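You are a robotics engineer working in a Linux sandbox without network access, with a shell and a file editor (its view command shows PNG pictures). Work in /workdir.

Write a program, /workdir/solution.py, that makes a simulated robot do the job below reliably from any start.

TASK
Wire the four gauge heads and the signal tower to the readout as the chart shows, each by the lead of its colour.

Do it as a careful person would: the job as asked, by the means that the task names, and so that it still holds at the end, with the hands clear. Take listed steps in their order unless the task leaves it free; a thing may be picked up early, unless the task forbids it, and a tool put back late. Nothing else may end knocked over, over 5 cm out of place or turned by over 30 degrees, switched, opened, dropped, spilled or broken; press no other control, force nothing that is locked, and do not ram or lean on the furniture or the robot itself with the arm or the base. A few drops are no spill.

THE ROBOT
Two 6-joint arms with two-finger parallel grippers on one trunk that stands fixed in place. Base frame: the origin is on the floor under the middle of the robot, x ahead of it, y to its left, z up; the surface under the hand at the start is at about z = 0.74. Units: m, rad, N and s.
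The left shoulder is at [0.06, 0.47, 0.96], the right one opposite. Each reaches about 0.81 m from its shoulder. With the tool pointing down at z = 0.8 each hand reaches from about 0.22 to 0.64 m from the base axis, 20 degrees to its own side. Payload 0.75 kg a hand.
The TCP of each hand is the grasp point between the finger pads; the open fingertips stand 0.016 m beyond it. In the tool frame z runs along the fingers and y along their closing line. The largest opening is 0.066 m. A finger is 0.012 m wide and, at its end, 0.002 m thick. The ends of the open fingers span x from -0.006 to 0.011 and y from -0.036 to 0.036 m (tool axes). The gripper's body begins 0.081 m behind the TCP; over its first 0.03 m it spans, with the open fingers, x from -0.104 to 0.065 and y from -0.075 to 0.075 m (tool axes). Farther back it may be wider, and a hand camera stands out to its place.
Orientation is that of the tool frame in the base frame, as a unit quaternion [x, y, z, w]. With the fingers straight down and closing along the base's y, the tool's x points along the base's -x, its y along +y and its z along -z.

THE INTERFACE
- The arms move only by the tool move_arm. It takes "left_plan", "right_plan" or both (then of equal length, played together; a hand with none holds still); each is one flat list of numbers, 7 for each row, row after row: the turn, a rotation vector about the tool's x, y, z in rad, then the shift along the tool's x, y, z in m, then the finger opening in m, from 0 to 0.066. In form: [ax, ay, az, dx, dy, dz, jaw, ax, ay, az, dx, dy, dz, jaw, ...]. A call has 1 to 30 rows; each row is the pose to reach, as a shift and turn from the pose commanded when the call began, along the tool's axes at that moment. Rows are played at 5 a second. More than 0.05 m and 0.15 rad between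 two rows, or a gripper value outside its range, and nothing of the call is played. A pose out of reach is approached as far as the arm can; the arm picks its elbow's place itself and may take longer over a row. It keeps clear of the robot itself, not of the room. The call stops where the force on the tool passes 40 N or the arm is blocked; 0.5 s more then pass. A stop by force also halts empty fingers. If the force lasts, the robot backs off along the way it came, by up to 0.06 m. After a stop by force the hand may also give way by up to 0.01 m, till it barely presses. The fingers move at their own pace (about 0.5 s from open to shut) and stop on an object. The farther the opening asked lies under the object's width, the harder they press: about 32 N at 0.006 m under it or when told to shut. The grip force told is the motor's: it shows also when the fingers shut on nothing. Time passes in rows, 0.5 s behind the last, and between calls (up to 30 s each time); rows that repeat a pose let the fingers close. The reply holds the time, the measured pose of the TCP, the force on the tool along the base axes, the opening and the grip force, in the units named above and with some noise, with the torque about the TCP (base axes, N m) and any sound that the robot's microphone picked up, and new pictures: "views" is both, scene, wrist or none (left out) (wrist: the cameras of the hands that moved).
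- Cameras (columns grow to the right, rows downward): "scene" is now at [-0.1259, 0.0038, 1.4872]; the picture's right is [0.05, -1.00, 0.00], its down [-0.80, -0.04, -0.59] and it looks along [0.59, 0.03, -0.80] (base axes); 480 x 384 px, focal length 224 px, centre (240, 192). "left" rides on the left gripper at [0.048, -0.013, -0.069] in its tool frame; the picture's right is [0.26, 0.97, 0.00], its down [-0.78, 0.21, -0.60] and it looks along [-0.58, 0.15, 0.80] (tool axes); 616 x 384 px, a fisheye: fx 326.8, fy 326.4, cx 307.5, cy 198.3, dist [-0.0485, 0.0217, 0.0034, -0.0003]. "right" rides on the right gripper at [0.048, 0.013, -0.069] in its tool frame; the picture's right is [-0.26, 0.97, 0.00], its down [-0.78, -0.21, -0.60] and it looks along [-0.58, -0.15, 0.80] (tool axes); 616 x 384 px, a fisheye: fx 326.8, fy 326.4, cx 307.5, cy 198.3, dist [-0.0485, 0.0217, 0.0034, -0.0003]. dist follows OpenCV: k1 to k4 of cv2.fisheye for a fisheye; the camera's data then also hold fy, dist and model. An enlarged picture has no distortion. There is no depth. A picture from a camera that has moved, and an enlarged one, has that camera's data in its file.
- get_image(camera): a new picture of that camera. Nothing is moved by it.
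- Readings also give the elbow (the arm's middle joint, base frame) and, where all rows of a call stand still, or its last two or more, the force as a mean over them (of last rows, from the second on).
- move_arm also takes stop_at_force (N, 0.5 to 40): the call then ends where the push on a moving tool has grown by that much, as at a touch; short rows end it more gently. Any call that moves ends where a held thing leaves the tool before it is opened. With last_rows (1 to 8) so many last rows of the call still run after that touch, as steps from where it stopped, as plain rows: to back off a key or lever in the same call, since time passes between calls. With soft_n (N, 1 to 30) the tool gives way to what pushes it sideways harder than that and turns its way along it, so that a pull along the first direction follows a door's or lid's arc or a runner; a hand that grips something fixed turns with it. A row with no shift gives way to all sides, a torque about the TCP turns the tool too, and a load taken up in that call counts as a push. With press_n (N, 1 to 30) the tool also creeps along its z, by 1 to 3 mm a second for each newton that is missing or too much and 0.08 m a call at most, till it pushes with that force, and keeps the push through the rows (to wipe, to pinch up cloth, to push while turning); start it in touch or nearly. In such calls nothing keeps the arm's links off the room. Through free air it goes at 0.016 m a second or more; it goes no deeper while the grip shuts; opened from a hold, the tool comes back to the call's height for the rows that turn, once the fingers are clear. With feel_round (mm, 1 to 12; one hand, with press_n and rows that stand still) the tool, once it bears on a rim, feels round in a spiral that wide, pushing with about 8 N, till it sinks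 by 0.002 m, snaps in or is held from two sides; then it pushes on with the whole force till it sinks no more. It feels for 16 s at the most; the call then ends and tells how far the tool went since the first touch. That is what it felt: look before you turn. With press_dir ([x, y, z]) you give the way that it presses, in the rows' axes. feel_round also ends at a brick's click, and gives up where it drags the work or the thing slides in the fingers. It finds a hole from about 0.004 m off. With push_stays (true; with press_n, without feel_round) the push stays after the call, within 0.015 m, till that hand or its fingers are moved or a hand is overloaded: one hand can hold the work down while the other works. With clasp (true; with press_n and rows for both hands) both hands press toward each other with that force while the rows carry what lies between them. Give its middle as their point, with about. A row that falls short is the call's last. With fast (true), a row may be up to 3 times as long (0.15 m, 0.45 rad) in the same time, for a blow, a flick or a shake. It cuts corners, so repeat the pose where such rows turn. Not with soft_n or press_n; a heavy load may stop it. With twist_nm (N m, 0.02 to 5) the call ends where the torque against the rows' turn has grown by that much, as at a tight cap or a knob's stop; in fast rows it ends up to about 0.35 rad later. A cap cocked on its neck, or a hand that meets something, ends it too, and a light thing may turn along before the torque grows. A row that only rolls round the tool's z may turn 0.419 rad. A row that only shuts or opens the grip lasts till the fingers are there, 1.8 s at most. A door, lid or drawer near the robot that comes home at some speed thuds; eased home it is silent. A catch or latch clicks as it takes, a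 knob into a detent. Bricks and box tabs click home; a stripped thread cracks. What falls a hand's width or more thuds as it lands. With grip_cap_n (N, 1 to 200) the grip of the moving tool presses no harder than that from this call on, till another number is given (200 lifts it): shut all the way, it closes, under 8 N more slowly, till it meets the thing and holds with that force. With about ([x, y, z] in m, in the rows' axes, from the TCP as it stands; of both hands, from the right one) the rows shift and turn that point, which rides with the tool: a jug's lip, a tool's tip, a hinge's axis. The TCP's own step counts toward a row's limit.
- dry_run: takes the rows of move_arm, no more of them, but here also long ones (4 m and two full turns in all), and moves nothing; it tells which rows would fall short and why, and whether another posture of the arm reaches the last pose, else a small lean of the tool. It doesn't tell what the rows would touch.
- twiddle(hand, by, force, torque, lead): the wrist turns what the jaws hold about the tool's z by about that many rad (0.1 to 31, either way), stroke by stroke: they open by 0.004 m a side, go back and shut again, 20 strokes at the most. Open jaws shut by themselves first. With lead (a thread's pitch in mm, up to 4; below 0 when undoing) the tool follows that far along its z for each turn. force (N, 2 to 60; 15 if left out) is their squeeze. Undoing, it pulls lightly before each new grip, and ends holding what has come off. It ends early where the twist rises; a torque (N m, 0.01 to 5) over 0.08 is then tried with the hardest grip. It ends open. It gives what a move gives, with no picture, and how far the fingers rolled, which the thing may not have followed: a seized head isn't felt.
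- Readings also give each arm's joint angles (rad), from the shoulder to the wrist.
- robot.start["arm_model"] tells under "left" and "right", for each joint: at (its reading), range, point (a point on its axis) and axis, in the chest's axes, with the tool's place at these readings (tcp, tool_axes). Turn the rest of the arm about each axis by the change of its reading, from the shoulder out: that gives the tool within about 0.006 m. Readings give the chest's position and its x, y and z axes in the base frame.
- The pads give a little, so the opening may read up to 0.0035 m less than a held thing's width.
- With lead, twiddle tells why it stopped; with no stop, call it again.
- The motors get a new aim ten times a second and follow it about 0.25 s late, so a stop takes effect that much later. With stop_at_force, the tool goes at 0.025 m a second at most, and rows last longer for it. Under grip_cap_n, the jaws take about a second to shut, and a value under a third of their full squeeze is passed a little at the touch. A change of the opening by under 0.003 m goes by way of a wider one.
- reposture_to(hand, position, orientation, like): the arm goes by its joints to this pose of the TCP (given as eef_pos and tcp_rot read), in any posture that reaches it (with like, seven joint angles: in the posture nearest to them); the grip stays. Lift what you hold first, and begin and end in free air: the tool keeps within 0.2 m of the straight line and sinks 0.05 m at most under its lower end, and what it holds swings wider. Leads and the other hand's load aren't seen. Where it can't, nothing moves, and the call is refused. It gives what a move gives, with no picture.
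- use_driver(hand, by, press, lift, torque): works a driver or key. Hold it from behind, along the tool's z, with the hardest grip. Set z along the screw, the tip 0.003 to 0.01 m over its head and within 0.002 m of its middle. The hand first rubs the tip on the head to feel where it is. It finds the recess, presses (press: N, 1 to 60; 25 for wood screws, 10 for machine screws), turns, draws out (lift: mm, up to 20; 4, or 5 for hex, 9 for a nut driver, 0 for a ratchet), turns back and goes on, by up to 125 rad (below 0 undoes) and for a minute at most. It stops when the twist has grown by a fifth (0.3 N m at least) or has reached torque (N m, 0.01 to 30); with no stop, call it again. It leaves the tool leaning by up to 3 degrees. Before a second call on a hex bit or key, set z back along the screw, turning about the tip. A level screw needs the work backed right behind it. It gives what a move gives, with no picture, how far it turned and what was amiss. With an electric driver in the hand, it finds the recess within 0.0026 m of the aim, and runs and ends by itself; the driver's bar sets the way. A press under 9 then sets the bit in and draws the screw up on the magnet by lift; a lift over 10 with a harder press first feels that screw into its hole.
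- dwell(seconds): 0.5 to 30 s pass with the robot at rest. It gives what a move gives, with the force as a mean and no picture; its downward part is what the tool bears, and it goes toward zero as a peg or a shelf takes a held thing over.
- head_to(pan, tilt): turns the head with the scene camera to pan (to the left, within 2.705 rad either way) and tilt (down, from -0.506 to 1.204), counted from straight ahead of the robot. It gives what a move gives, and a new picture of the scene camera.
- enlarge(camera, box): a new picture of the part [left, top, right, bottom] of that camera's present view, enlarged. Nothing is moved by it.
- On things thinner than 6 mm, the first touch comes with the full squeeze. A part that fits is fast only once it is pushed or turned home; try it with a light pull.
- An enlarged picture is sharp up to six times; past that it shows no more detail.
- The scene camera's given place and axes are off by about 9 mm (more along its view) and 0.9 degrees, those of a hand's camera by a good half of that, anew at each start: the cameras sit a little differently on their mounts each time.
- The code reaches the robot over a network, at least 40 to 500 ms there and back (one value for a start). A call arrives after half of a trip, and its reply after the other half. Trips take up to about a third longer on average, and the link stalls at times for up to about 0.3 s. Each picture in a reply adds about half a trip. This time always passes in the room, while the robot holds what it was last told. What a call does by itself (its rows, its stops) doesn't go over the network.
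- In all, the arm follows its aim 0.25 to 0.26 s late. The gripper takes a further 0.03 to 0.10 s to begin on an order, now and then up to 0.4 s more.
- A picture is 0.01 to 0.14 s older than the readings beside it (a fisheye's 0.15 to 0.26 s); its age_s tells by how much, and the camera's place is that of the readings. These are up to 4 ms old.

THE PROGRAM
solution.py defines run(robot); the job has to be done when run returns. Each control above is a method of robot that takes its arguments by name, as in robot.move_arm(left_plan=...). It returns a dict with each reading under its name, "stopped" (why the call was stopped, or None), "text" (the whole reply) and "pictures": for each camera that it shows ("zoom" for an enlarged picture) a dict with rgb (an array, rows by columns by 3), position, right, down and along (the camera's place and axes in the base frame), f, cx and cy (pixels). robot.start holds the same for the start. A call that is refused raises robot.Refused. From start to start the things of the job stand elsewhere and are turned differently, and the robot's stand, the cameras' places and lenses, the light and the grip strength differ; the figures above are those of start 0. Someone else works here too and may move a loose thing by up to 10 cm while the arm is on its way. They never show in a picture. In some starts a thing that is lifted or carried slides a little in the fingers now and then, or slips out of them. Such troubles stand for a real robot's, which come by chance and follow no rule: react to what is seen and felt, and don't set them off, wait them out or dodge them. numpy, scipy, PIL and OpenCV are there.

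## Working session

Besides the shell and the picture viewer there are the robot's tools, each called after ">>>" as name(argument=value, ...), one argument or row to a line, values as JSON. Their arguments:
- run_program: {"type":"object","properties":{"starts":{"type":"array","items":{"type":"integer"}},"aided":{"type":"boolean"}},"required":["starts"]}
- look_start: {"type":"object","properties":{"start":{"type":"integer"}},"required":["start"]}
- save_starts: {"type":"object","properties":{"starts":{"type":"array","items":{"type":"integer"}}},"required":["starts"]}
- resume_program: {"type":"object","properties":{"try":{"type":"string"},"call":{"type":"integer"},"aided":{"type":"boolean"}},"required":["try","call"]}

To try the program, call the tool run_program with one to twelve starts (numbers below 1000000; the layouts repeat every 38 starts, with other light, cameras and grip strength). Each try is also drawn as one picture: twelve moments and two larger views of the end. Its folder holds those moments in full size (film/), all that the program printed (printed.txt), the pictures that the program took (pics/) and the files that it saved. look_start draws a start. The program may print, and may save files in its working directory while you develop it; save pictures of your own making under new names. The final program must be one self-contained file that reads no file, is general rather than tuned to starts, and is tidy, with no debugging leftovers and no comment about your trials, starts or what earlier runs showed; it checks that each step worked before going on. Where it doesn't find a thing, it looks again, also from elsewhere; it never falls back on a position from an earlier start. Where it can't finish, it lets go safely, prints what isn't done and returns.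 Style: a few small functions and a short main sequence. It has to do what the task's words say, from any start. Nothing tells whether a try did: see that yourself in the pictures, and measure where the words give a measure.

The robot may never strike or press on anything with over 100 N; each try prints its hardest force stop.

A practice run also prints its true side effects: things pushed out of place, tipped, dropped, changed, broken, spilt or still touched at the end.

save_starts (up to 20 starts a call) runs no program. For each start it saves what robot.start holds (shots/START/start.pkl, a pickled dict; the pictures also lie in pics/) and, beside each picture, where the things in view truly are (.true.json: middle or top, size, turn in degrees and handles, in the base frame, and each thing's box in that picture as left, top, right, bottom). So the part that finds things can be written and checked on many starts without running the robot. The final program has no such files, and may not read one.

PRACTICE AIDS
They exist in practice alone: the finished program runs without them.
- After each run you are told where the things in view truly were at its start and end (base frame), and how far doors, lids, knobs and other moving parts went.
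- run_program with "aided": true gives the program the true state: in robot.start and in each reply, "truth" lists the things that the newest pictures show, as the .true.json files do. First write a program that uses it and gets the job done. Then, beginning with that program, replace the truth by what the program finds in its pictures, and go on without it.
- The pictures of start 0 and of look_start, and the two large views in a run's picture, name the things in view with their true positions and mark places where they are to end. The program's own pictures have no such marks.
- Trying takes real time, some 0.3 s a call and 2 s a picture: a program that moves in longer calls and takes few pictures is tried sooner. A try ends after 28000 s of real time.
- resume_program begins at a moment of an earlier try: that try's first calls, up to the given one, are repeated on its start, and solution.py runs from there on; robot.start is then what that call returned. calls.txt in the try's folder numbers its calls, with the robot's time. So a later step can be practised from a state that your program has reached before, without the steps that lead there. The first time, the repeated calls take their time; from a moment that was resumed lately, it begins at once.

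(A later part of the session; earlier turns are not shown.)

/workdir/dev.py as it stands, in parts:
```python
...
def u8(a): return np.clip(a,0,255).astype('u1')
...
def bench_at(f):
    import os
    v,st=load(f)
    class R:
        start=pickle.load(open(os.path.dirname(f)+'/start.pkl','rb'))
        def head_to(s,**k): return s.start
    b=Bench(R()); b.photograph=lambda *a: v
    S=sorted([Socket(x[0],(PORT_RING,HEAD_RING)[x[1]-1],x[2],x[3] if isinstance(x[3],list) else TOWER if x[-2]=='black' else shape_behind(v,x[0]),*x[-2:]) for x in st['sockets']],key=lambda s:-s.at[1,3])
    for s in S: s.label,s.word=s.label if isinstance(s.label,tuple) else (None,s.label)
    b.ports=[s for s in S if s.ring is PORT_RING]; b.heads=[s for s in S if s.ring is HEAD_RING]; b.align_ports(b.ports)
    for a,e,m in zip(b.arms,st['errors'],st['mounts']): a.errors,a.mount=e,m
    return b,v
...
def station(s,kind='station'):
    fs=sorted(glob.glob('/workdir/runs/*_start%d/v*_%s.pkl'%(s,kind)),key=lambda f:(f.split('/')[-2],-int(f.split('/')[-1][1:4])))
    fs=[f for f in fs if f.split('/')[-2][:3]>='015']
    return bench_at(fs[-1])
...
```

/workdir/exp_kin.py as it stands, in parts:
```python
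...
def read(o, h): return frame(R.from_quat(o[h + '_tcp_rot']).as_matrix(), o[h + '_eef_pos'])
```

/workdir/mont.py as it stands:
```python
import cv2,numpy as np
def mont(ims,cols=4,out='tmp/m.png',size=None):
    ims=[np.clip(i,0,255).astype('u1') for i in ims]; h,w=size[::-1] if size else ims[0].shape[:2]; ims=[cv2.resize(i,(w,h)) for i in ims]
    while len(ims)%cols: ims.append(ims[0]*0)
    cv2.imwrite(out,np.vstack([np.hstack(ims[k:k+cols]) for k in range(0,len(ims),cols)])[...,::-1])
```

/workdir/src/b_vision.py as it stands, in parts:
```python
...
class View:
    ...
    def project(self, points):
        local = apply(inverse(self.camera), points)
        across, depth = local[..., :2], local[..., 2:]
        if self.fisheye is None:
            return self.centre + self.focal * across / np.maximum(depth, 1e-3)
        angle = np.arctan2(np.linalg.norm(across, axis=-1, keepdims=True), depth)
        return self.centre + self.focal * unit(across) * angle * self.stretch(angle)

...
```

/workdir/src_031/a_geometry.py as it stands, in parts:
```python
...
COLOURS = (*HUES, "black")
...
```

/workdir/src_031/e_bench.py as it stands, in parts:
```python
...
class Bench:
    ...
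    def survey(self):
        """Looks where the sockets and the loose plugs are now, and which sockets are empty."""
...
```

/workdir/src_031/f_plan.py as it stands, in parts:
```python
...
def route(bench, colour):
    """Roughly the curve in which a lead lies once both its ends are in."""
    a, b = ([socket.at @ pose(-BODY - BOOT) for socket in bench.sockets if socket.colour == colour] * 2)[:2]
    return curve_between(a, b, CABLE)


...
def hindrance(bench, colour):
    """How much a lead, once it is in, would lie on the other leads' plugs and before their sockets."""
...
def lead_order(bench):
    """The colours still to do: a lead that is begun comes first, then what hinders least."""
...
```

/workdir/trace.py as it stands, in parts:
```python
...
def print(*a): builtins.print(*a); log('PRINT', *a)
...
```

View /workdir/tmp/m.png

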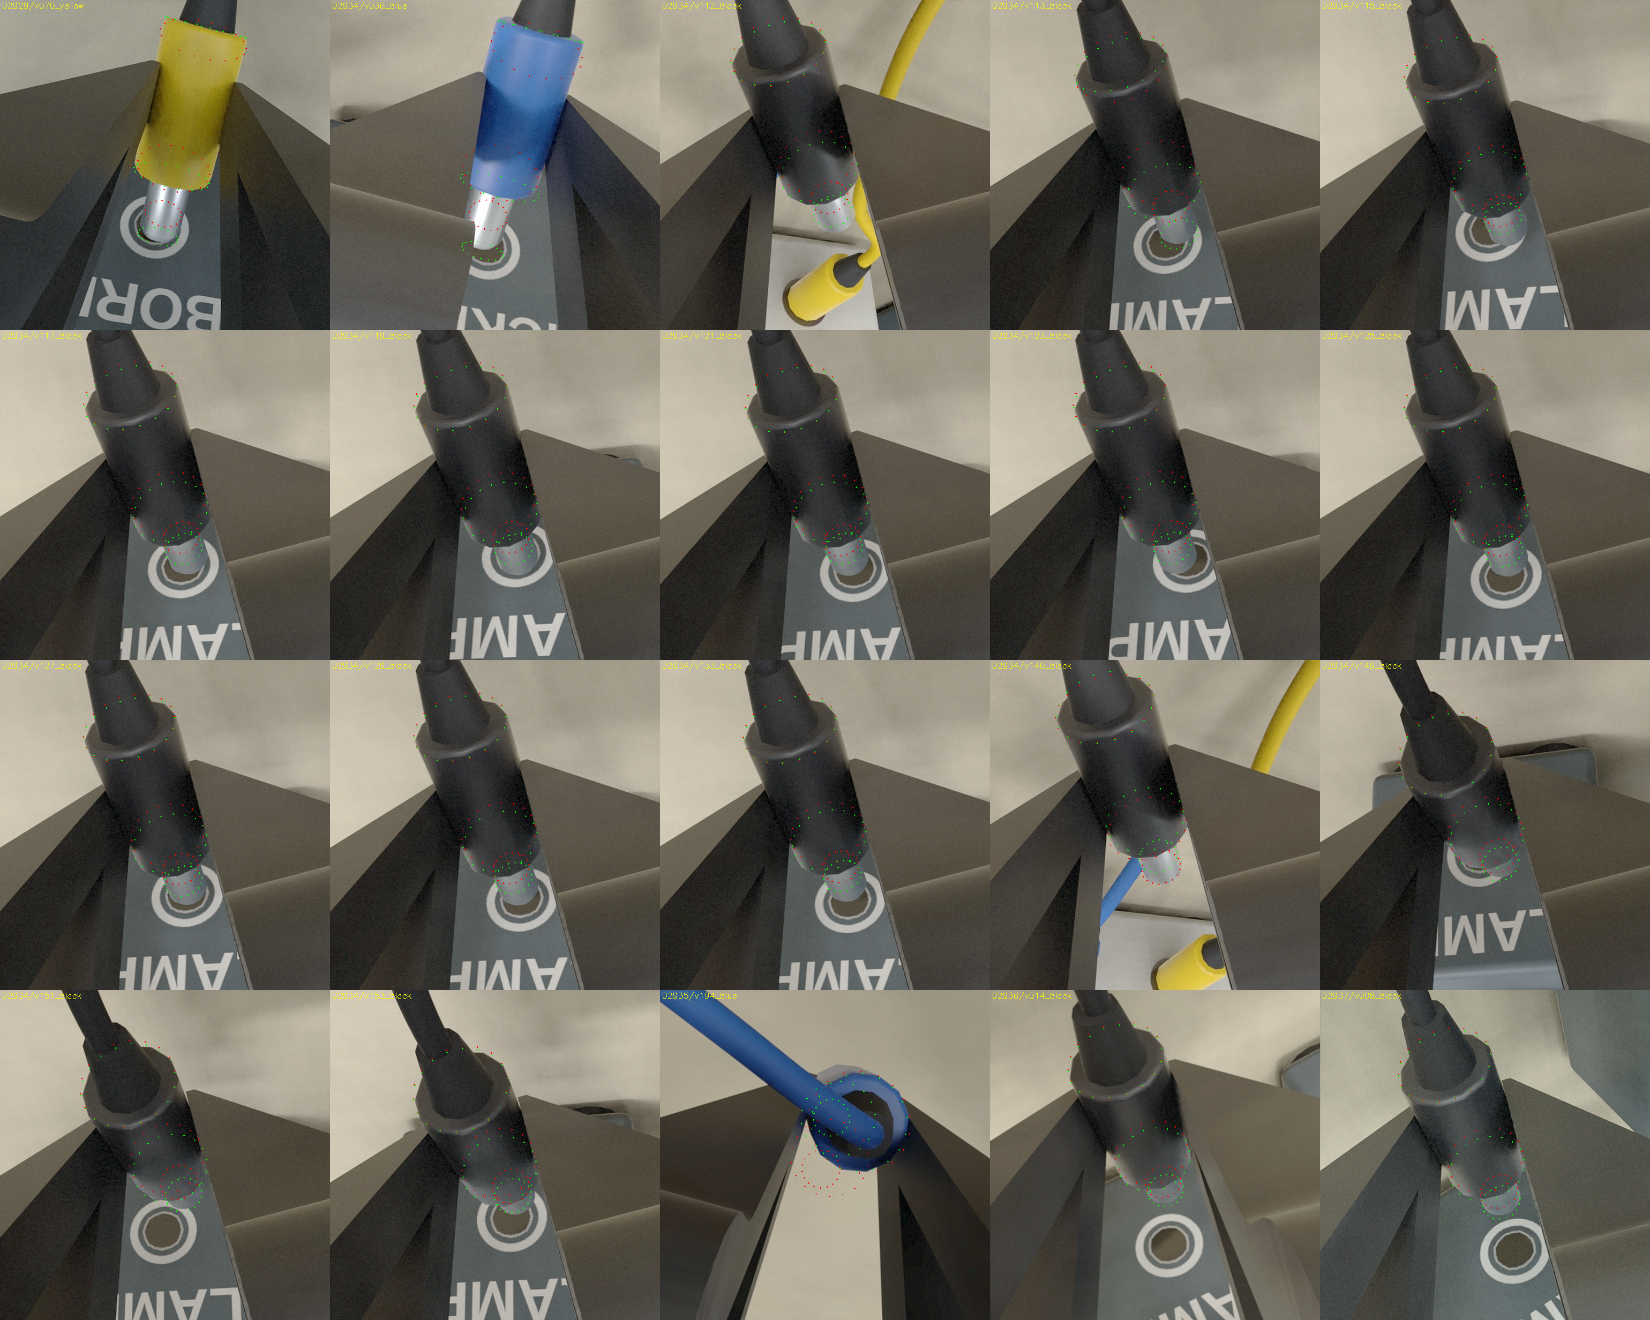

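```bash
cd /workdir && grep -n "MOVE\|PRINT\|HOME\|heard" runs/031_start41/out.txt | cut -c1-190 | head -14; n=$(grep -n "did not click" runs/031_start41/out.txt | head -1 | cut -d: -f1); sed -n "$((n-16)),$((n+6))p" runs/031_start41/out.txt | cut -c1-200; grep -c "did not click" runs/02[5-9]*/out.txt runs/03*/out.txt | grep -v ":0"
```

```text
67:[85] MOVE left yellow (408.4 266.5 747.3 y-93.2 r0.0 t-0.0) grip (-20.0 0.0 -4.4 y-0.0 r0.0 t23.0) connect (555.3 159.4 770.0 y-5.9 r0.0 t-0.0) costs 0.7 0.0 0.0 tangle 0.00
88:[103] TEXT move_arm ['heard: snap']
90:[103]   HOME yellow 1 left (-0.4 0.6 -0.1 y0.2 r0.3 t-0.4) True 1 [-13.3, 3.7, 3.0]
96:[114] MOVE left yellow (484.8 273.2 747.3 y-21.4 r-8.0 t0.0) grip (-20.0 0.0 -4.4 y-0.0 r0.0 t23.0) connect (499.9 273.5 770.0 y-1.9 r0.0 t-0.0) costs 1.4 0.1 0.0 tangle 0.09
100:[117] PRINT Looking again: the yellow plug does not lie as it seemed to.
105:[126] MOVE left yellow (484.8 273.1 747.3 y-21.5 r-8.0 t-0.0) grip (-20.0 0.0 -4.4 y-0.0 r0.0 t23.0) hand_over (430.0 330.0 747.3 y-30.0 r-8.0 t-0.0) costs 4.1 0.1 1.0 tangle 0.09
109:[129] PRINT Looking again: the yellow plug does not lie as it seemed to.
114:[138] MOVE left yellow (484.9 273.2 747.3 y-21.2 r-8.0 t-0.0) grip (-20.0 0.0 -4.4 y-0.0 r0.0 t23.0) connect (499.9 273.5 770.0 y-1.6 r0.0 t-0.0) costs 4.0 0.1 0.0 tangle 0.07
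118:[141] PRINT Looking again: the yellow plug does not lie as it seemed to.
123:[150] MOVE left yellow (442.6 288.4 742.3 y-11.4 r8.0 t-0.0) grip (-20.0 0.0 -4.4 y-0.0 r0.0 t23.0) tug (373.9 302.3 747.3 y-11.4 r16.0 t-0.0) costs 4.4 0.1 1.0 tangle 0.10
138:[171] MOVE left yellow (418.2 296.9 747.3 y-12.6 r8.0 t-0.0) grip (-19.0 0.0 -4.4 y-0.0 r0.0 t29.0) connect (499.9 273.5 770.0 y-1.9 r0.0 t-0.0) costs 3.1 0.4 0.3 tangle 0.00
159:[189] TEXT move_arm ['heard: snap']
161:[189]   HOME yellow 2 left (0.4 0.4 0.2 y0.9 r0.5 t-0.6) True 1 [-14.8, 4.0, 5.8]
167:[200] MOVE right black (374.9 -121.3 747.3 y100.8 r0.0 t-0.0) grip (-20.0 0.0 -4.4 y-0.0 r0.0 t23.0) connect (536.3 -23.6 770.0 y-5.9 r0.0 t-0.0) costs 0.8 0.0 0.0 tangle 0.00
runs/026_start21/out.txt:1
runs/026_start26/out.txt:3
runs/027_start11/out.txt:1
runs/027_start21/out.txt:1
runs/028_start11/out.txt:1
runs/028_start21/out.txt:1
runs/028_start26/out.txt:3
runs/029_start32/out.txt:1
runs/029_start37/out.txt:1sed: invalid option -- '1'
Usage: sed [OPTION]... {script-only-if-no-other-script} [input-file]...

  -n, --quiet, --silent
                 suppress automatic printing of pattern space
      --debug
                 annotate program execution
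  -e script, --expression=script
                 add the script to the commands to be executed
  -f script-file, --file=script-file
                 add the contents of script-file to the commands to be executed
  --follow-symlinks
                 follow symlinks when processing in place
  -i[SUFFIX], --in-place[=SUFFIX]
                 edit files in place (makes backup if SUFFIX supplied)
  -l N, --line-length=N
                 specify the desired line-wrap length for the 'l' command
  --posix
                 disable all GNU extensions.
  -E, -r, --regexp-extended
                 use extended regular expressions in the script
                 (for portability use POSIX -E).
  -s, --separate
                 consider files as separate rather than as a single,
                 continuous long stream.
      --sandbox
                 operate in sandbox mode (disable e/r/w commands).
  -u, --unbuffered
                 load minimal amounts of data from the input files and flush
                 the output buffers more often
  -z, --null-data
                 separate lines by NUL characters
      --help     display this help and exit
      --version  output version information and exit

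If no -e, --expression, -f, or --file option is given, then the first
non-option argument is taken as the sed script to interpret.  All
remaining arguments are names of input files; if no input files are
specified, then the standard input is read.

GNU sed home page: <https://www.gnu.org/software/sed/>.
General help using GNU software: <https://www.gnu.org/gethelp/>.
```

```bash
cd /workdir && sed -n "167,205p" runs/031_start41/out.txt | cut -c1-210 | grep -v "plug v\|ring1 v"; for d in 026_start26 027_start11 028_start11 028_start26 029_start32 029_start37; do echo $d; grep -B4 "did not click" runs/$d/out.txt | grep "HOME" | cut -c1-150; done
```

```text
[200] MOVE right black (374.9 -121.3 747.3 y100.8 r0.0 t-0.0) grip (-20.0 0.0 -4.4 y-0.0 r0.0 t23.0) connect (536.3 -23.6 770.0 y-5.9 r0.0 t-0.0) costs 0.8 0.0 0.0 tangle 0.00
[201]     go r 21 (378.6 -141.0 788.0 y100.8 r0.0 t23.0) err [1.8 1.1 5.5] F [0.9, 0.1, 2.1] 0.029 
[202]     go r 2 (378.6 -141.0 773.0 y100.8 r-0.0 t23.0) err [-0.7  1.8 -0.6] F [0.6, -0.1, 1.7] 0.029 
[204]     go r 1 (377.2 -138.4 756.8 y100.8 r-0.0 t25.1) err [-0.3  1.   0.1] F [0.7, 0.8, 1.6] 0.029 
[206]     go r 1 (377.1 -137.8 747.8 y100.7 r0.0 t25.5) err [-0.2  0.1 -0.4] F [1.2, -0.3, 2.7] 0.029 
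[207]     go r 1 (377.0 -137.4 738.8 y100.7 r0.0 t25.5) err [3. 2. 3.] F [-2.2, -1.8, 2.2] 0.029 
[209]     go r 2 (377.4 -139.1 778.7 y100.7 r0.0 t25.5) err [-3.7 -2.2 -4.7] F [2.0, 2.6, -4.1] 0.0136 
[211]     go r 23 (493.2 -18.3 764.5 y-7.6 r0.0 t24.4) err [-0.1 -2.2 -3.5] F [-2.9, -2.9, 1.5] 0.0136 
[213]     go r 1 (497.1 -20.0 764.9 y-6.9 r-0.0 t21.6) err [2.2 1.6 4.9] F [-4.5, -6.7, 1.3] 0.0136 
[215]     go r 1 (501.0 -20.4 764.6 y-7.1 r-0.0 t21.6) err [1.  3.5 2.3] F [-1.9, -1.1, 0.8] 0.0136 
[216]     go r 1 (505.0 -20.9 764.6 y-7.1 r-0.0 t21.6) err [ 1.  -0.   0.8] F [-4.5, -6.2, 1.3] 0.0136 
[217]     go r 6 (515.9 -22.1 764.6 y-7.1 r-0.0 t21.6) err [-4.1  1.5 -0.5] F [-9.1, -9.4, 1.1] 0.0136 
[217]   ENTER True (-9.2 0.5 -0.0 y-0.0 r-0.6 t-0.4)
[218]     go r 2 (521.0 -21.6 764.1 y-7.1 r-0.6 t21.1) err [16.1  0.7 41.3] F [-3.0, 1.1, 0.5] 0.0143 push 7
[218]   HOME black 1 right (15.7 2.5 41.9 y-0.6 r2.0 t1.8) False 1 [-3.0, 1.1, 0.5]
[219] TEXT move_arm ['stopped in row 3 (right hand): the held thing left the tool; the commanded pose is now the measured one']
[219] PRINT Looking again: the right arm fell short (stopped in row 3 (right hand): the held thing left the tool; the commanded pose is now the measured one).
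[220]     go r 1 (533.5 -27.3 785.6 y-8.4 r0.6 t22.7) err [ 6.5 -0.8  6.9] F [-4.7, -5.1, 0.8] 0.0 
[222]     go r 2 (525.3 -28.1 819.0 y-8.9 r0.6 t23.4) err [  0.7  -6.1 -11. ] F [5.5, 7.5, -0.7] 0.0161 
[223]     go r 16 (280.0 -500.0 1030.0 y-0.0 r-0.0 t0.0) err [-4.1 -1.1 -4.3] F [2.9, -0.8, 0.6] 0.0161 
[231] SURVEY v037_survey.jpg done 2 plugs 7 t 766
[231] HEADS red (491.6 -230.2 770.0 y-15.2 r0.0 t-0.0) 0.65;
[231] MOVE left blue (357.2 84.5 747.3 y42.5 r0.0 t-0.0) grip (-20.0 0.0 -4.4 y-0.0 r0.0 t23.0) connect (555.1 104.7 770.0 y-1.5 r0.0 t-0.0) costs 0.8 0.0 0.0 tangle 0.00
[232]     go l 14 (342.4 71.0 788.0 y42.5 r0.0 t23.0) err [ 2.2 -3.3  3. ] F [0.4, -0.9, 1.5] 0.0297 
[233]     go l 1 (342.4 71.0 773.0 y42.5 r0.0 t23.0) err [ 1.  -1.6  2.3] F [-0.4, -0.1, 1.3] 0.0297 
[235]     go l 1 (342.6 73.6 756.6 y43.3 r-0.0 t25.6) err [0.2 1.3 0.4] F [-2.3, 2.9, 0.7] 0.0297 
[237]     go l 1 (342.9 74.3 748.1 y43.0 r-0.0 t24.8) err [-0.4 -0.7  0.7] F [1.1, -0.6, 1.6] 0.0297 
[238]     go l 1 (343.1 74.5 739.1 y43.0 r-0.0 t24.8) err [-0.8 -0.8  1.1] F [-2.0, 3.7, 2.0] 0.0297 
[240]     go l 2 (342.1 73.6 779.1 y43.0 r-0.0 t24.8) err [-1.8  3.3 -9.2] F [0.0, 0.3, -3.2] 0.0136 
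026_start26
[905]   HOME yellow 1 right (6.2 2.6 1.8 y1.7 r-0.1 t0.7) False 7 [-11.8, 4.2, -4.1]
[1066]   HOME blue 1 right (5.1 4.0 1.5 y1.4 r0.2 t0.9) False 6 [-13.1, 0.1, -2.1]
[1626]   HOME blue 1 right (7.5 3.4 2.3 y1.3 r0.1 t0.9) False 7 [-12.2, 4.2, -2.9]
027_start11
[147]   HOME black 2 right (-3.2 1.8 -3.9 y-0.1 r23.7 t-1.3) False 3 [-25.0, -3.3, 6.3]
028_start11
[148]   HOME black 2 right (-2.7 1.1 -4.7 y-0.6 r24.0 t-1.5) False 4 [-24.0, -2.3, 10.1]
028_start26
[180]   HOME black 2 right (-5.4 0.3 -1.3 y0.0 r7.3 t-0.4) False 4 [5.5, 3.3, 4.4]
[219]   HOME black 2 right (-6.1 -0.2 -3.2 y0.2 r6.9 t-0.2) False 4 [4.3, 2.9, 4.3]
[635]   HOME black 2 right (-4.9 -0.1 -3.8 y0.8 r7.4 t0.3) False 4 [6.1, 3.1, 3.9]
029_start32
[358]   HOME red 2 right (-1.8 2.3 0.6 y-4.3 r1.7 t-1.0) False 5 [-23.1, -0.2, 4.3]
029_start37
[246]   HOME red 1 left (-2.3 3.2 2.1 y0.4 r0.1 t-0.1) False 1 [-0.5, -0.4, -0.6]
```

```bash
cd /workdir && cat > an19.py <<'EOF'
import glob,re,numpy as np
np.set_printoptions(precision=1,suppress=True,linewidth=170)
R=[];N=[]
for d in sorted(glob.glob('runs/02[6-9]*')+glob.glob('runs/03*')):
    T=open(d+'/out.txt').read().split('] MOVE ')
    for t in T[1:]:
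        if ' tug ' in t.split('\n')[0]: continue
        roll=float(re.search(r' r(-?[\d.]+)',t)[1]); tg=float(re.search(r'tangle ([\d.]+)',t)[1])
        gos=re.findall(r'\[(\d+)\] +go \w \d+ \((.*?)\) err \[(.*?)\] F \[(.*?)\] ([\d.]+)',t.split('SURVEY')[0])
        if len(gos)>5 and float(gos[4][4])>.02 and float(gos[5][4])<.02:
            f=lambda g:[*map(float,g[2].split()),*map(float,g[3].split(','))]
            R.append([roll,tg,*f(gos[3]),*f(gos[4]),*f(gos[5]),float(gos[5][4])*1e3,'CAUGHT' in t,'pop' in t]); N.append(d[5:]+':'+gos[4][0])
R=np.array(R); print(len(R))
for name,c in (('z err 9',4),('Fz 9',7),('z err 0',10),('Fz 0',13),('lift err z',16),('lift Fz',19)): print(name,np.percentile(R[:,c],(0,1,5,50,95,99,100)))
le=np.linalg.norm(R[:,14:17],axis=1); lf=np.linalg.norm(R[:,17:20],axis=1); print('lift',np.percentile(le,(50,95,99,100)),np.percentile(lf,(50,95,99,100)))
for k in np.argsort(-R[:,13])[:14]: print(N[k],R[k,:2],R[k,8:14],R[k,20:])
for r in (0,8,16,24): m=abs(abs(R[:,0])-r)<1; print(r,m.sum(),np.percentile(R[m,13],(50,90,100)),np.percentile(R[m,10],(10,50,90)))
for k in np.argsort(-lf)[:8]: print(N[k],R[k,:2],R[k,14:])
EOF
python3 an19.py; grep -h "hardest\|force stop" -r runs/02[6-9]*/printed.txt runs/03*/printed.txt | head -3; grep -o "stopped in row.*" runs/02[89]*/out.txt runs/03*/out.txt | cut -c1-170
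```

```text
567
z err 9 [-6.2 -3.1 -1.7  0.1  2.1  3.4  5.5]
Fz 9 [-2.6 -0.   0.5  1.6  2.5  3.2  7.1]
z err 0 [-2.  -1.1 -0.6  0.8  4.   5.8 10.7]
Fz 0 [-0.8  0.3  0.8  2.4 12.  19.6 26.3]
lift err z [-23.6 -21.7 -15.4  -5.6  -0.6   1.2   3. ]
lift Fz [-7.5 -4.2 -3.7 -2.8 -1.9 -1.4  1.3]
lift [ 6.2 16.7 22.8 25.4] [ 3.5  7.9  9.6 16.5]
031_start70:519 [16.  0.] [  3.9  -0.9   4.2 -13.5 -17.1  26.3] [13.7  0.   0. ]
027_start26:1522 [0. 0.] [ -0.6   0.5   4.8 -13.5  -8.3  25.1] [13.8  0.   0. ]
029_start32:169 [-8.   0.2] [ -0.4   0.9   3.6 -17.4 -11.1  25. ] [13.7  0.   1. ]
027_start22:154 [-16.   0.] [ -1.   -0.7   4.  -14.2 -11.7  22.5] [13.5  0.   0. ]
029_start34:477 [0.  0.4] [ 3.7  1.8  8.2 -2.8  1.6 20.9] [12.6  0.   0. ]
031_start84:271 [0.  0.1] [ 5.6  1.4  7.9  0.2 -2.8 19.6] [13.7  1.   0. ]
031_start57:486 [24.  0.] [ -1.5  -1.    4.2 -13.3   7.8  19.6] [13.7  0.   0. ]
029_start36:165 [8. 0.] [ 0.2  0.2  2.4 -2.8 -7.  18.6] [13.4  0.   0. ]
027_start26:1575 [0. 0.] [ 0.4 -0.   3.7 -7.4 -5.5 17.9] [13.8  0.   0. ]
030_start35:164 [-8.  0.] [ -2.6  -0.1   2.4 -12.8  -6.6  17.4] [13.3  0.   0. ]
026_start26:1007 [0.  0.5] [ 5.4  0.8  8.6 -0.5  3.9 16.8] [0. 0. 0.]
031_start41:826 [-24.   0.] [ -0.5  -0.    4.9 -13.9  10.6  16.7] [13.6  0.   0. ]
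031_start70:147 [8. 0.] [ -0.2  -0.3   2.3 -12.3  -5.5  16.6] [13.7  0.   0. ]
026_start24:385 [8. 0.] [-0.6  0.3  1.6 -7.1 -8.7 15.6] [13.5  0.   0. ]
0 401 [ 2.   5.9 25.1] [-0.5  0.4  2.2]
8 98 [ 5.  12.1 25. ] [0.7 1.6 2.7]
16 51 [ 7.4 14.1 26.3] [2.3 3.  4.1]
24 17 [ 9.1 16.  19.6] [2.7 4.3 5. ]
031_start41:1069 [0.  0.6] [ 3.6 -2.3 -7.2  9.2 11.5 -7.5 15.   0.   0. ]
029_start31:377 [-16.    0.1] [ -7.2  -4.3 -12.4   7.4 -13.9  -4.   13.7   0.    0. ]
029_start31:410 [-8.   0.1] [-11.6  -6.3 -14.1   5.4 -11.   -3.5  13.4   0.    0. ]
031_start48:226 [-8.  0.] [ -2.5  -5.2 -19.5   4.8   8.1  -3.   13.7   0.    0. ]
029_start34:714 [0.  0.1] [ -3.8  -5.8 -23.1   6.4   6.8  -3.2  13.7   0.    0. ]
030_start32:754 [0. 0.] [ -4.1  -6.2 -18.7   3.9   8.4  -2.9   0.    0.    0. ]
030_start35:196 [-24.    0.1] [ -4.8  -3.8 -22.7   4.    8.   -3.5  13.6   0.    0. ]
029_start34:684 [0. 0.] [ -4.2  -6.7 -21.5   5.5   7.4  -2.5  13.7   0.    0. ]
runs/028_start18/out.txt:stopped in row 17 (left hand): the held thing left the tool; the commanded pose is now the measured one']
runs/028_start18/out.txt:stopped in row 17 (left hand): the held thing left the tool; the commanded pose is now the measured one).
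runs/028_start26/out.txt:stopped in row 3 (right hand): the arm was blocked; the commanded pose is now the measured one']
runs/028_start26/out.txt:stopped in row 3 (right hand): the arm was blocked; the commanded pose is now the measured one']
runs/028_start26/out.txt:stopped in row 3 (right hand): the arm was blocked; the commanded pose is now the measured one']
runs/028_start8/out.txt:stopped in row 3 (left hand): the arm was blocked; the commanded pose is now the measured one']
runs/028_start8/out.txt:stopped in row 3 (left hand): the arm was blocked; the commanded pose is now the measured one).
runs/028_start8/out.txt:stopped in row 3 (left hand): the arm was blocked; the commanded pose is now the measured one']
runs/028_start8/out.txt:stopped in row 3 (left hand): the arm was blocked; the commanded pose is now the measured one).
runs/028_start8/out.txt:stopped in row 3 (left hand): the arm was blocked; the commanded pose is now the measured one']
runs/028_start8/out.txt:stopped in row 3 (left hand): the arm was blocked; the commanded pose is now the measured one).
runs/028_start8/out.txt:stopped in row 3 (left hand): the arm was blocked; the commanded pose is now the measured one']
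runs/028_start8/out.txt:stopped in row 3 (left hand): the arm was blocked; the commanded pose is now the measured one).
runs/028_start8/out.txt:stopped in row 3 (left hand): the arm was blocked; the commanded pose is now the measured one']
runs/028_start8/out.txt:stopped in row 3 (left hand): the arm was blocked; the commanded pose is now the measured one).
runs/028_start8/out.txt:stopped in row 3 (left hand): the arm was blocked; the commanded pose is now the measured one']
runs/028_start8/out.txt:stopped in row 3 (left hand): the arm was blocked; the commanded pose is now the measured one).
runs/028_start8/out.txt:stopped in row 3 (left hand): the arm was blocked; the commanded pose is now the measured one']
runs/028_start8/out.txt:stopped in row 3 (left hand): the arm was blocked; the commanded pose is now the measured one).
runs/028_start8/out.txt:stopped in row 2 (right hand): the arm was blocked; the commanded pose is now the measured one']
runs/029_start29/out.txt:stopped in row 7 (left hand): the held thing left the tool; the commanded pose is now the measured one']
runs/029_start29/out.txt:stopped in row 7 (left hand): the held thing left the tool; the commanded pose is now the measured one).
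runs/029_start32/out.txt:stopped in row 13 (right hand): the force on the tool passed its limit at 46 N (the readings are from after the stop); the commanded pose is now 
runs/029_start32/out.txt:stopped in row 13 (right hand): the force on the tool passed its limit at 46 N (the readings are from after the stop); the commanded pose is now 
runs/029_start32/out.txt:stopped in row 17 (right hand): the force on the tool passed its limit at 40 N (the readings are from after the stop); the commanded pose is now 
runs/029_start37/out.txt:stopped in row 1 (left hand): the held thing left the tool; the commanded pose is now the measured one']
runs/029_start37/out.txt:stopped in row 14 (left hand): the held thing left the tool; the commanded pose is now the measured one']
runs/029_start37/out.txt:stopped in row 14 (left hand): the held thing left the tool; the commanded pose is now the measured one).
runs/029_start46/out.txt:stopped in row 4 (right hand): the held thing left the tool; the commanded pose is now the measured one']
runs/029_start46/out.txt:stopped in row 4 (right hand): the held thing left the tool; the commanded pose is now the measured one).
runs/029_start46/out.txt:stopped in row 3 (left hand): the arm was blocked; the commanded pose is now the measured one']
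runs/029_start46/out.txt:stopped in row 3 (left hand): the arm was blocked; the commanded pose is now the measured one).
runs/029_start46/out.txt:stopped in row 1 (right hand): the force on the tool passed its limit at 40 N (the readings are from after the stop); the commanded pose is now t
runs/029_start46/out.txt:stopped in row 1 (right hand): the force on the tool passed its limit at 40 N (the readings are from after the stop); the commanded pose is now t
runs/029_start46/out.txt:stopped in row 3 (left hand): the arm was blocked; the commanded pose is now the measured one']
runs/029_start46/out.txt:stopped in row 3 (left hand): the arm was blocked; the commanded pose is now the measured one).
runs/029_start46/out.txt:stopped in row 3 (left hand): the arm was blocked; the commanded pose is now the measured one']
runs/029_start46/out.txt:stopped in row 3 (left hand): the arm was blocked; the commanded pose is now the measured one).
runs/029_start46/out.txt:stopped in row 3 (left hand): the arm was blocked; the commanded pose is now the measured one']
runs/029_start46/out.txt:stopped in row 3 (left hand): the arm was blocked; the commanded pose is now the measured one).
runs/031_start41/out.txt:stopped in row 3 (right hand): the held thing left the tool; the commanded pose is now the measured one']
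runs/031_start41/out.txt:stopped in row 3 (right hand): the held thing left the tool; the commanded pose is now the measured one).
runs/031_start41/out.txt:stopped in row 2 (left hand): the held thing left the tool; the commanded pose is now the measured one']
runs/031_start41/out.txt:stopped in row 14 (right hand): the force on the tool passed its limit at 40 N (the readings are from after the stop); the commanded pose is now 
runs/031_start41/out.txt:stopped in row 14 (right hand): the force on the tool passed its limit at 40 N (the readings are from after the stop); the commanded pose is now 
runs/031_start41/out.txt:stopped in row 6 (right hand): the force on the tool passed its limit at 40 N (the readings are from after the stop); the commanded pose is now t
runs/031_start41/out.txt:stopped in row 6 (right hand): the force on the tool passed its limit at 40 N (the readings are from after the stop); the commanded pose is now t
runs/031_start54/out.txt:stopped in row 1 (right hand): the force on the tool passed its limit at 60 N (the readings are from after the stop); the commanded pose is now t
runs/031_start54/out.txt:stopped in row 1 (right hand): the force on the tool passed its limit at 60 N (the readings are from after the stop); the commanded pose is now t
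runs/031_start62/out.txt:stopped in row 11 (left hand): the held thing left the tool; the commanded pose is now the measured one']
runs/031_start62/out.txt:stopped in row 11 (left hand): the held thing left the tool; the commanded pose is now the measured one).
runs/031_start62/out.txt:stopped in row 8 (right hand): the held thing left the tool; the commanded pose is now the measured one']
runs/031_start62/out.txt:stopped in row 8 (right hand): the held thing left the tool; the commanded pose is now the measured one).
runs/031_start70/out.txt:stopped in row 2 (right hand): the force on the tool passed its limit at 41 N (the readings are from after the stop); the commanded pose is now t
runs/031_start70/out.txt:stopped in row 2 (right hand): the force on the tool passed its limit at 41 N (the readings are from after the stop); the commanded pose is now t
runs/031_start72/out.txt:stopped in row 4 (left hand): the force on the tool passed its limit at 40 N (the readings are from after the stop); the commanded pose is now th
runs/031_start72/out.txt:stopped in row 4 (left hand): the force on the tool passed its limit at 40 N (the readings are from after the stop); the commanded pose is now th
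```

```bash
cd /workdir && cat an18.py; python3 an18.py | tail -30; cat > t44.py <<'EOF'
from dev import *
ims=[]
for s in (41,1,5,9,13,32):
    b,v=station(s); b.survey(); im=u8(v.rgb).copy()
    for c,col in zip(COLOURS,((255,0,0),(255,255,0),(0,255,0),(0,128,255),(255,255,255))):
        r=route(b,c); cv2.polylines(im,[v.project(np.insert(r,2,.745,1)).astype('i4')],False,col,2)
    ims.append(im[im.shape[0]*2//5:])
    print(s,[(c,round(float(hindrance(b,c)),2)) for c in lead_order(b)])
mont(ims,2,size=(900,400))
EOF
python3 t44.py
```

```text
import glob,re,sys,itertools,numpy as np,collections
C=dict(red='R',yellow='Y',green='G',blue='B',black='K'); rows=[]
for d in sorted(glob.glob('runs/0*')):
    if d[5:8]<(sys.argv[1] if len(sys.argv)>1 else '017'): continue
    try: t=open(d+'/out.txt').read().split('\n')
    except: continue
    order='';ex=collections.Counter();cur=None;pops=0;force=collections.Counter()
    for l in t:
        if ' MOVE ' in l:
            cur=C[l.split()[3]]
            if ' tug ' in l: ex[cur]+=1
        if 'SHOVE' in l: cur=None
        if ' HOME ' in l and ' True ' in l and cur and cur not in order: order+=cur
        if cur and ('CAUGHT' in l or 'holds the' in l or 'not arrive' in l or 'passed its limit' in l and 'PRINT' in l or 'did not find' in l): ex[cur]+=1
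        if 'heard: pop' in l: pops+=1
    if len(order)==5: rows.append((d[5:],order,ex,pops))
print(len(rows))
for b in 'RYGBK':
    print(b,' '.join('%s-first: %.2f(%d) vs %.2f(%d);'%(a,np.mean(x:=[min(r[2][b],3) for r in rows if r[1].index(a)<r[1].index(b)] or [0]),len(x),np.mean(y:=[min(r[2][b],3) for r in rows if r[1].index(a)>r[1].index(b)] or [0]),len(y)) for a in 'RYGBK' if a!=b))
print('; '.join('%s %s %s%s'%(r[0].replace('start',''),r[1],''.join('%s%d'%x for x in r[2].items()),' POP'*r[3]) for r in rows if sum(r[2].values())))
print(collections.Counter(r[1] for r in rows if not sum(r[2].values())))
69
R Y-first: 0.75(24) vs 0.20(45); G-first: 0.42(64) vs 0.00(5); B-first: 0.93(15) vs 0.24(54); K-first: 0.40(68) vs 0.00(1);
Y R-first: 0.29(45) vs 0.33(24); G-first: 0.30(44) vs 0.32(25); B-first: 0.00(1) vs 0.30(69); K-first: 0.31(49) vs 0.30(20);
G R-first: 0.80(5) vs 0.36(64); Y-first: 0.48(25) vs 0.34(44); B-first: 0.50(14) vs 0.36(55); K-first: 0.37(63) vs 0.67(6);
B R-first: 0.41(54) vs 0.20(15); Y-first: 0.36(69) vs 0.00(1); G-first: 0.40(55) vs 0.21(14); K-first: 0.39(57) vs 0.25(12);
K R-first: 3.00(1) vs 0.38(68); Y-first: 0.50(20) vs 0.39(49); G-first: 1.50(6) vs 0.32(63); B-first: 0.58(12) vs 0.39(57);
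020_1 YGKRB G1K4R1; 020_18 KGRYB B1; 020_2 KYGBR Y2G2R1; 020_3 YKGBR R2; 020_5 YBGKR G1R1; 020_6 YBGKR B1G2R1; 023_10 KGRYB G1B2; 023_11 KGRYB G1; 023_18 KGRYB Y3; 023_19 KGRYB K1R2Y2; 023_21 YBGRK K7 POP; 023_22 KGRYB G1Y1B5; 023_8 KGRYB Y2; 024_13 YBKGR K1; 024_15 KGRYB K2; 024_24 YBKRG Y3B1; 024_9 YKGRB G1; 026_21 KGRYB K2B1; 026_26 KGRYB K4Y8R3B5; 027_11 KGRYB Y1; 027_21 KGRYB K1; 027_22 KYGRB G1R2; 027_25 YKGRB R1; 027_26 KGYRB K17B2 POP; 027_27 YBKGR R1; 028_26 KYGBR K4; 029_28 YKGRB B1; 029_29 KGRYB Y1; 029_31 YBKGR R1; 029_32 KGRYB G2B1 POP; 029_34 YBGKR B1K3R1; 029_35 KGRYB R1B10; 029_36 KGRYB B1; 029_37 KGRYB R1; 029_46 KGRYB G4; 029_64 KGRYB G2B1; 030_32 KGRYB G1K5B1R1 POP; 030_35 KGRYB B1; 031_41 YBKGR Y6R8 POP POP POP; 031_48 KGRYB B1; 031_54 KRYBG G2; 031_58 KGRYB R1; 031_60 KGRYB G2; 031_70 KRYBG K1G2; 031_72 YBKGR R3; 031_84 KGRYB G2 POP
Counter({'KGRYB': 18, 'YKGRB': 2, 'YBKRG': 2, 'YGKRB': 1})Traceback (most recent call last):
    m, n = a.shape[-2:]
    ^^^^
ValueError: not enough values to unpack (expected 2, got 0)

During handling of the above exception, another exception occurred:

Traceback (most recent call last):
  File "/workdir/t44.py", line 8, in <module>
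    print(s,[(c,round(float(hindrance(b,c)),2)) for c in lead_order(b)])
                                                         ~~~~~~~~~~^^^
  File "<string>", line 1306, in lead_order
  File "<string>", line 1302, in cost
  File "<string>", line 1302, in <genexpr>
  File "<string>", line 1593, in straying
numpy.linalg.LinAlgError: 0-dimensional array given. Array must be at least two-dimensional
```

View /workdir/tmp/m.png

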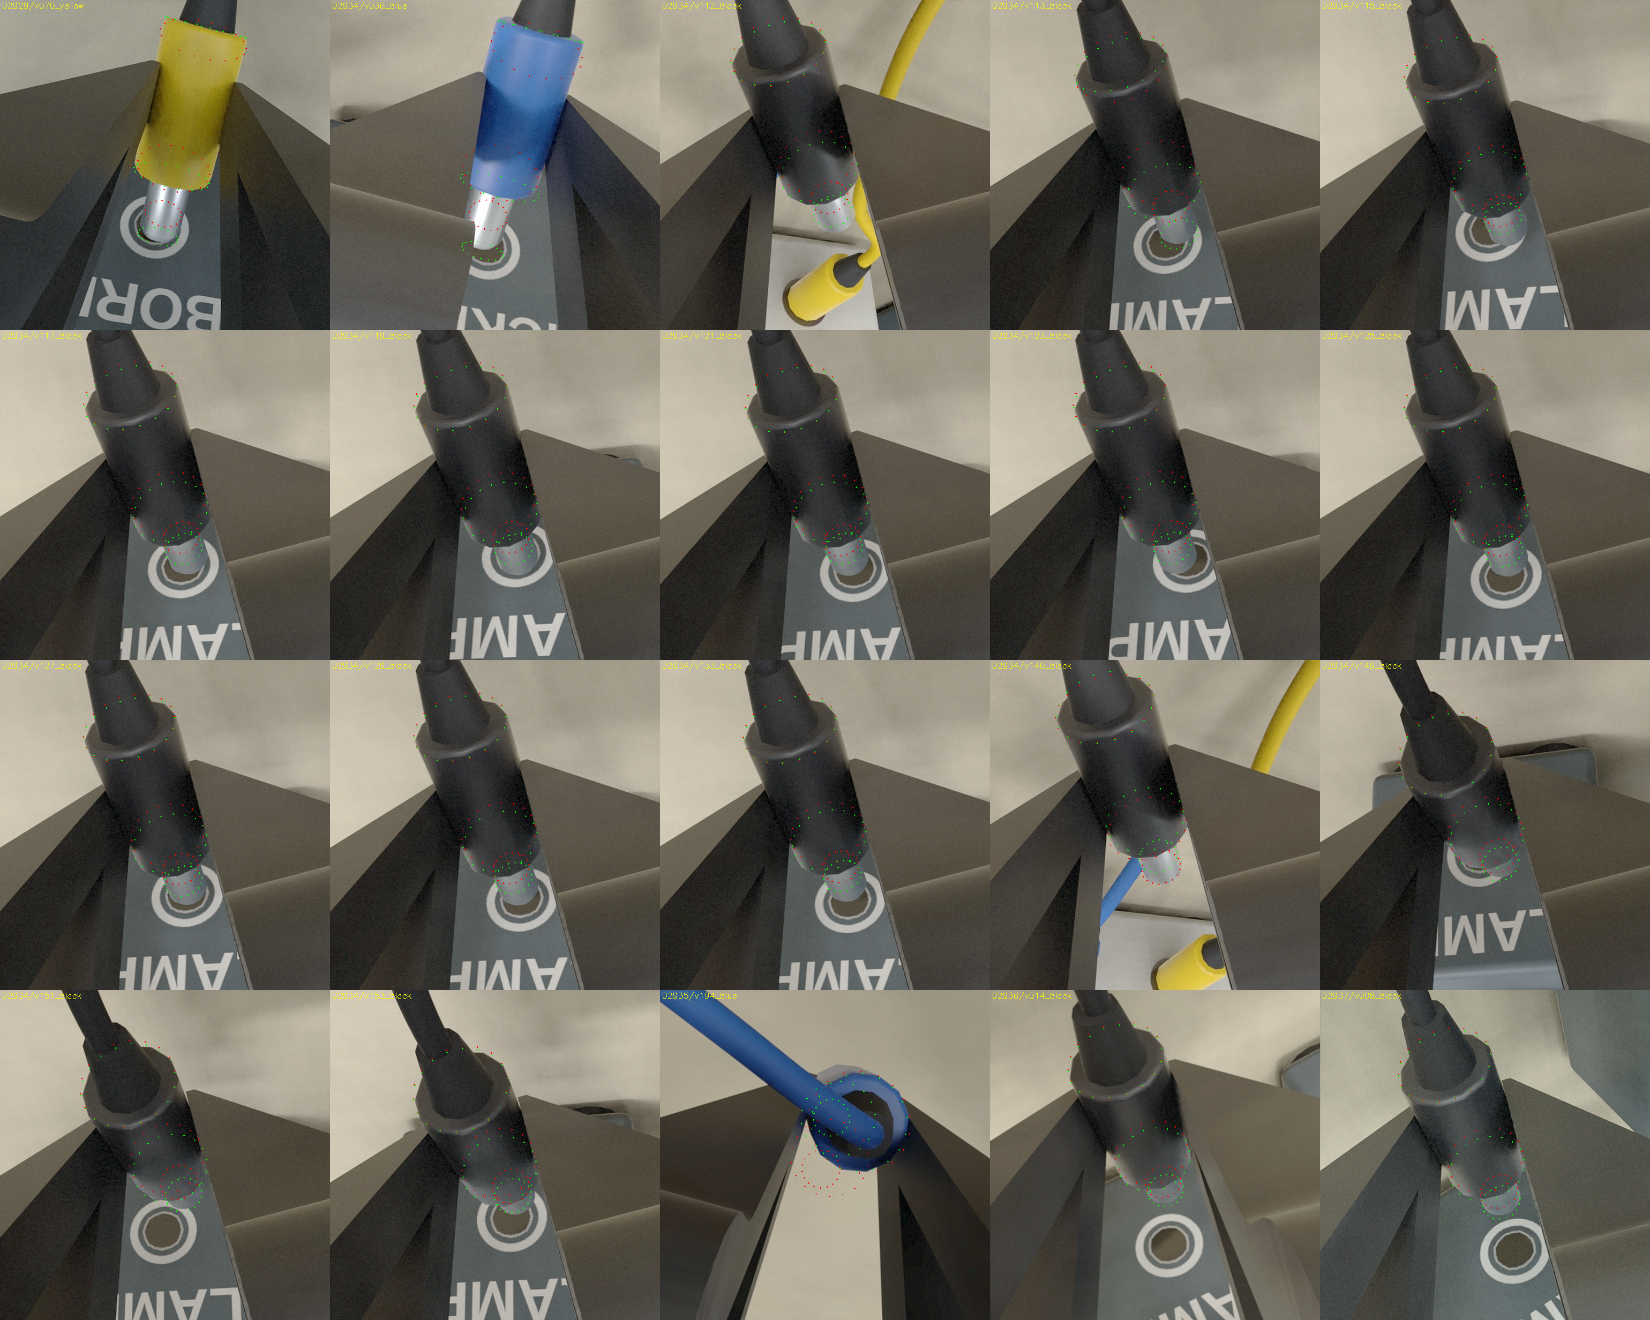

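```bash
cd /workdir && sed -i 's/^    for a,e,m in zip(b.arms/    for h in b.heads: h.origin=h.at.copy()\n    for a,e,m in zip(b.arms/' dev.py && rm tmp/m.png && python3 t44.py
```

```text
41 [('yellow', 0.86), ('black', 0.92), ('blue', 3.15), ('green', 2.98), ('red', 3.15)]
1 [('black', 1.14), ('yellow', 2.31), ('green', 2.74), ('red', 3.91), ('blue', 4.68)]
5 [('yellow', 1.47), ('black', 2.55), ('red', 3.92), ('blue', 4.63), ('green', 4.93)]
9 [('yellow', 1.93), ('black', 2.5), ('green', 3.59), ('red', 4.49), ('blue', 5.29)]
13 [('yellow', 0.6), ('black', 1.64), ('blue', 3.33), ('green', 3.48), ('red', 5.0)]
32 [('black', 1.11), ('green', 2.53), ('red', 3.0), ('yellow', 3.52), ('blue', 4.35)]
```

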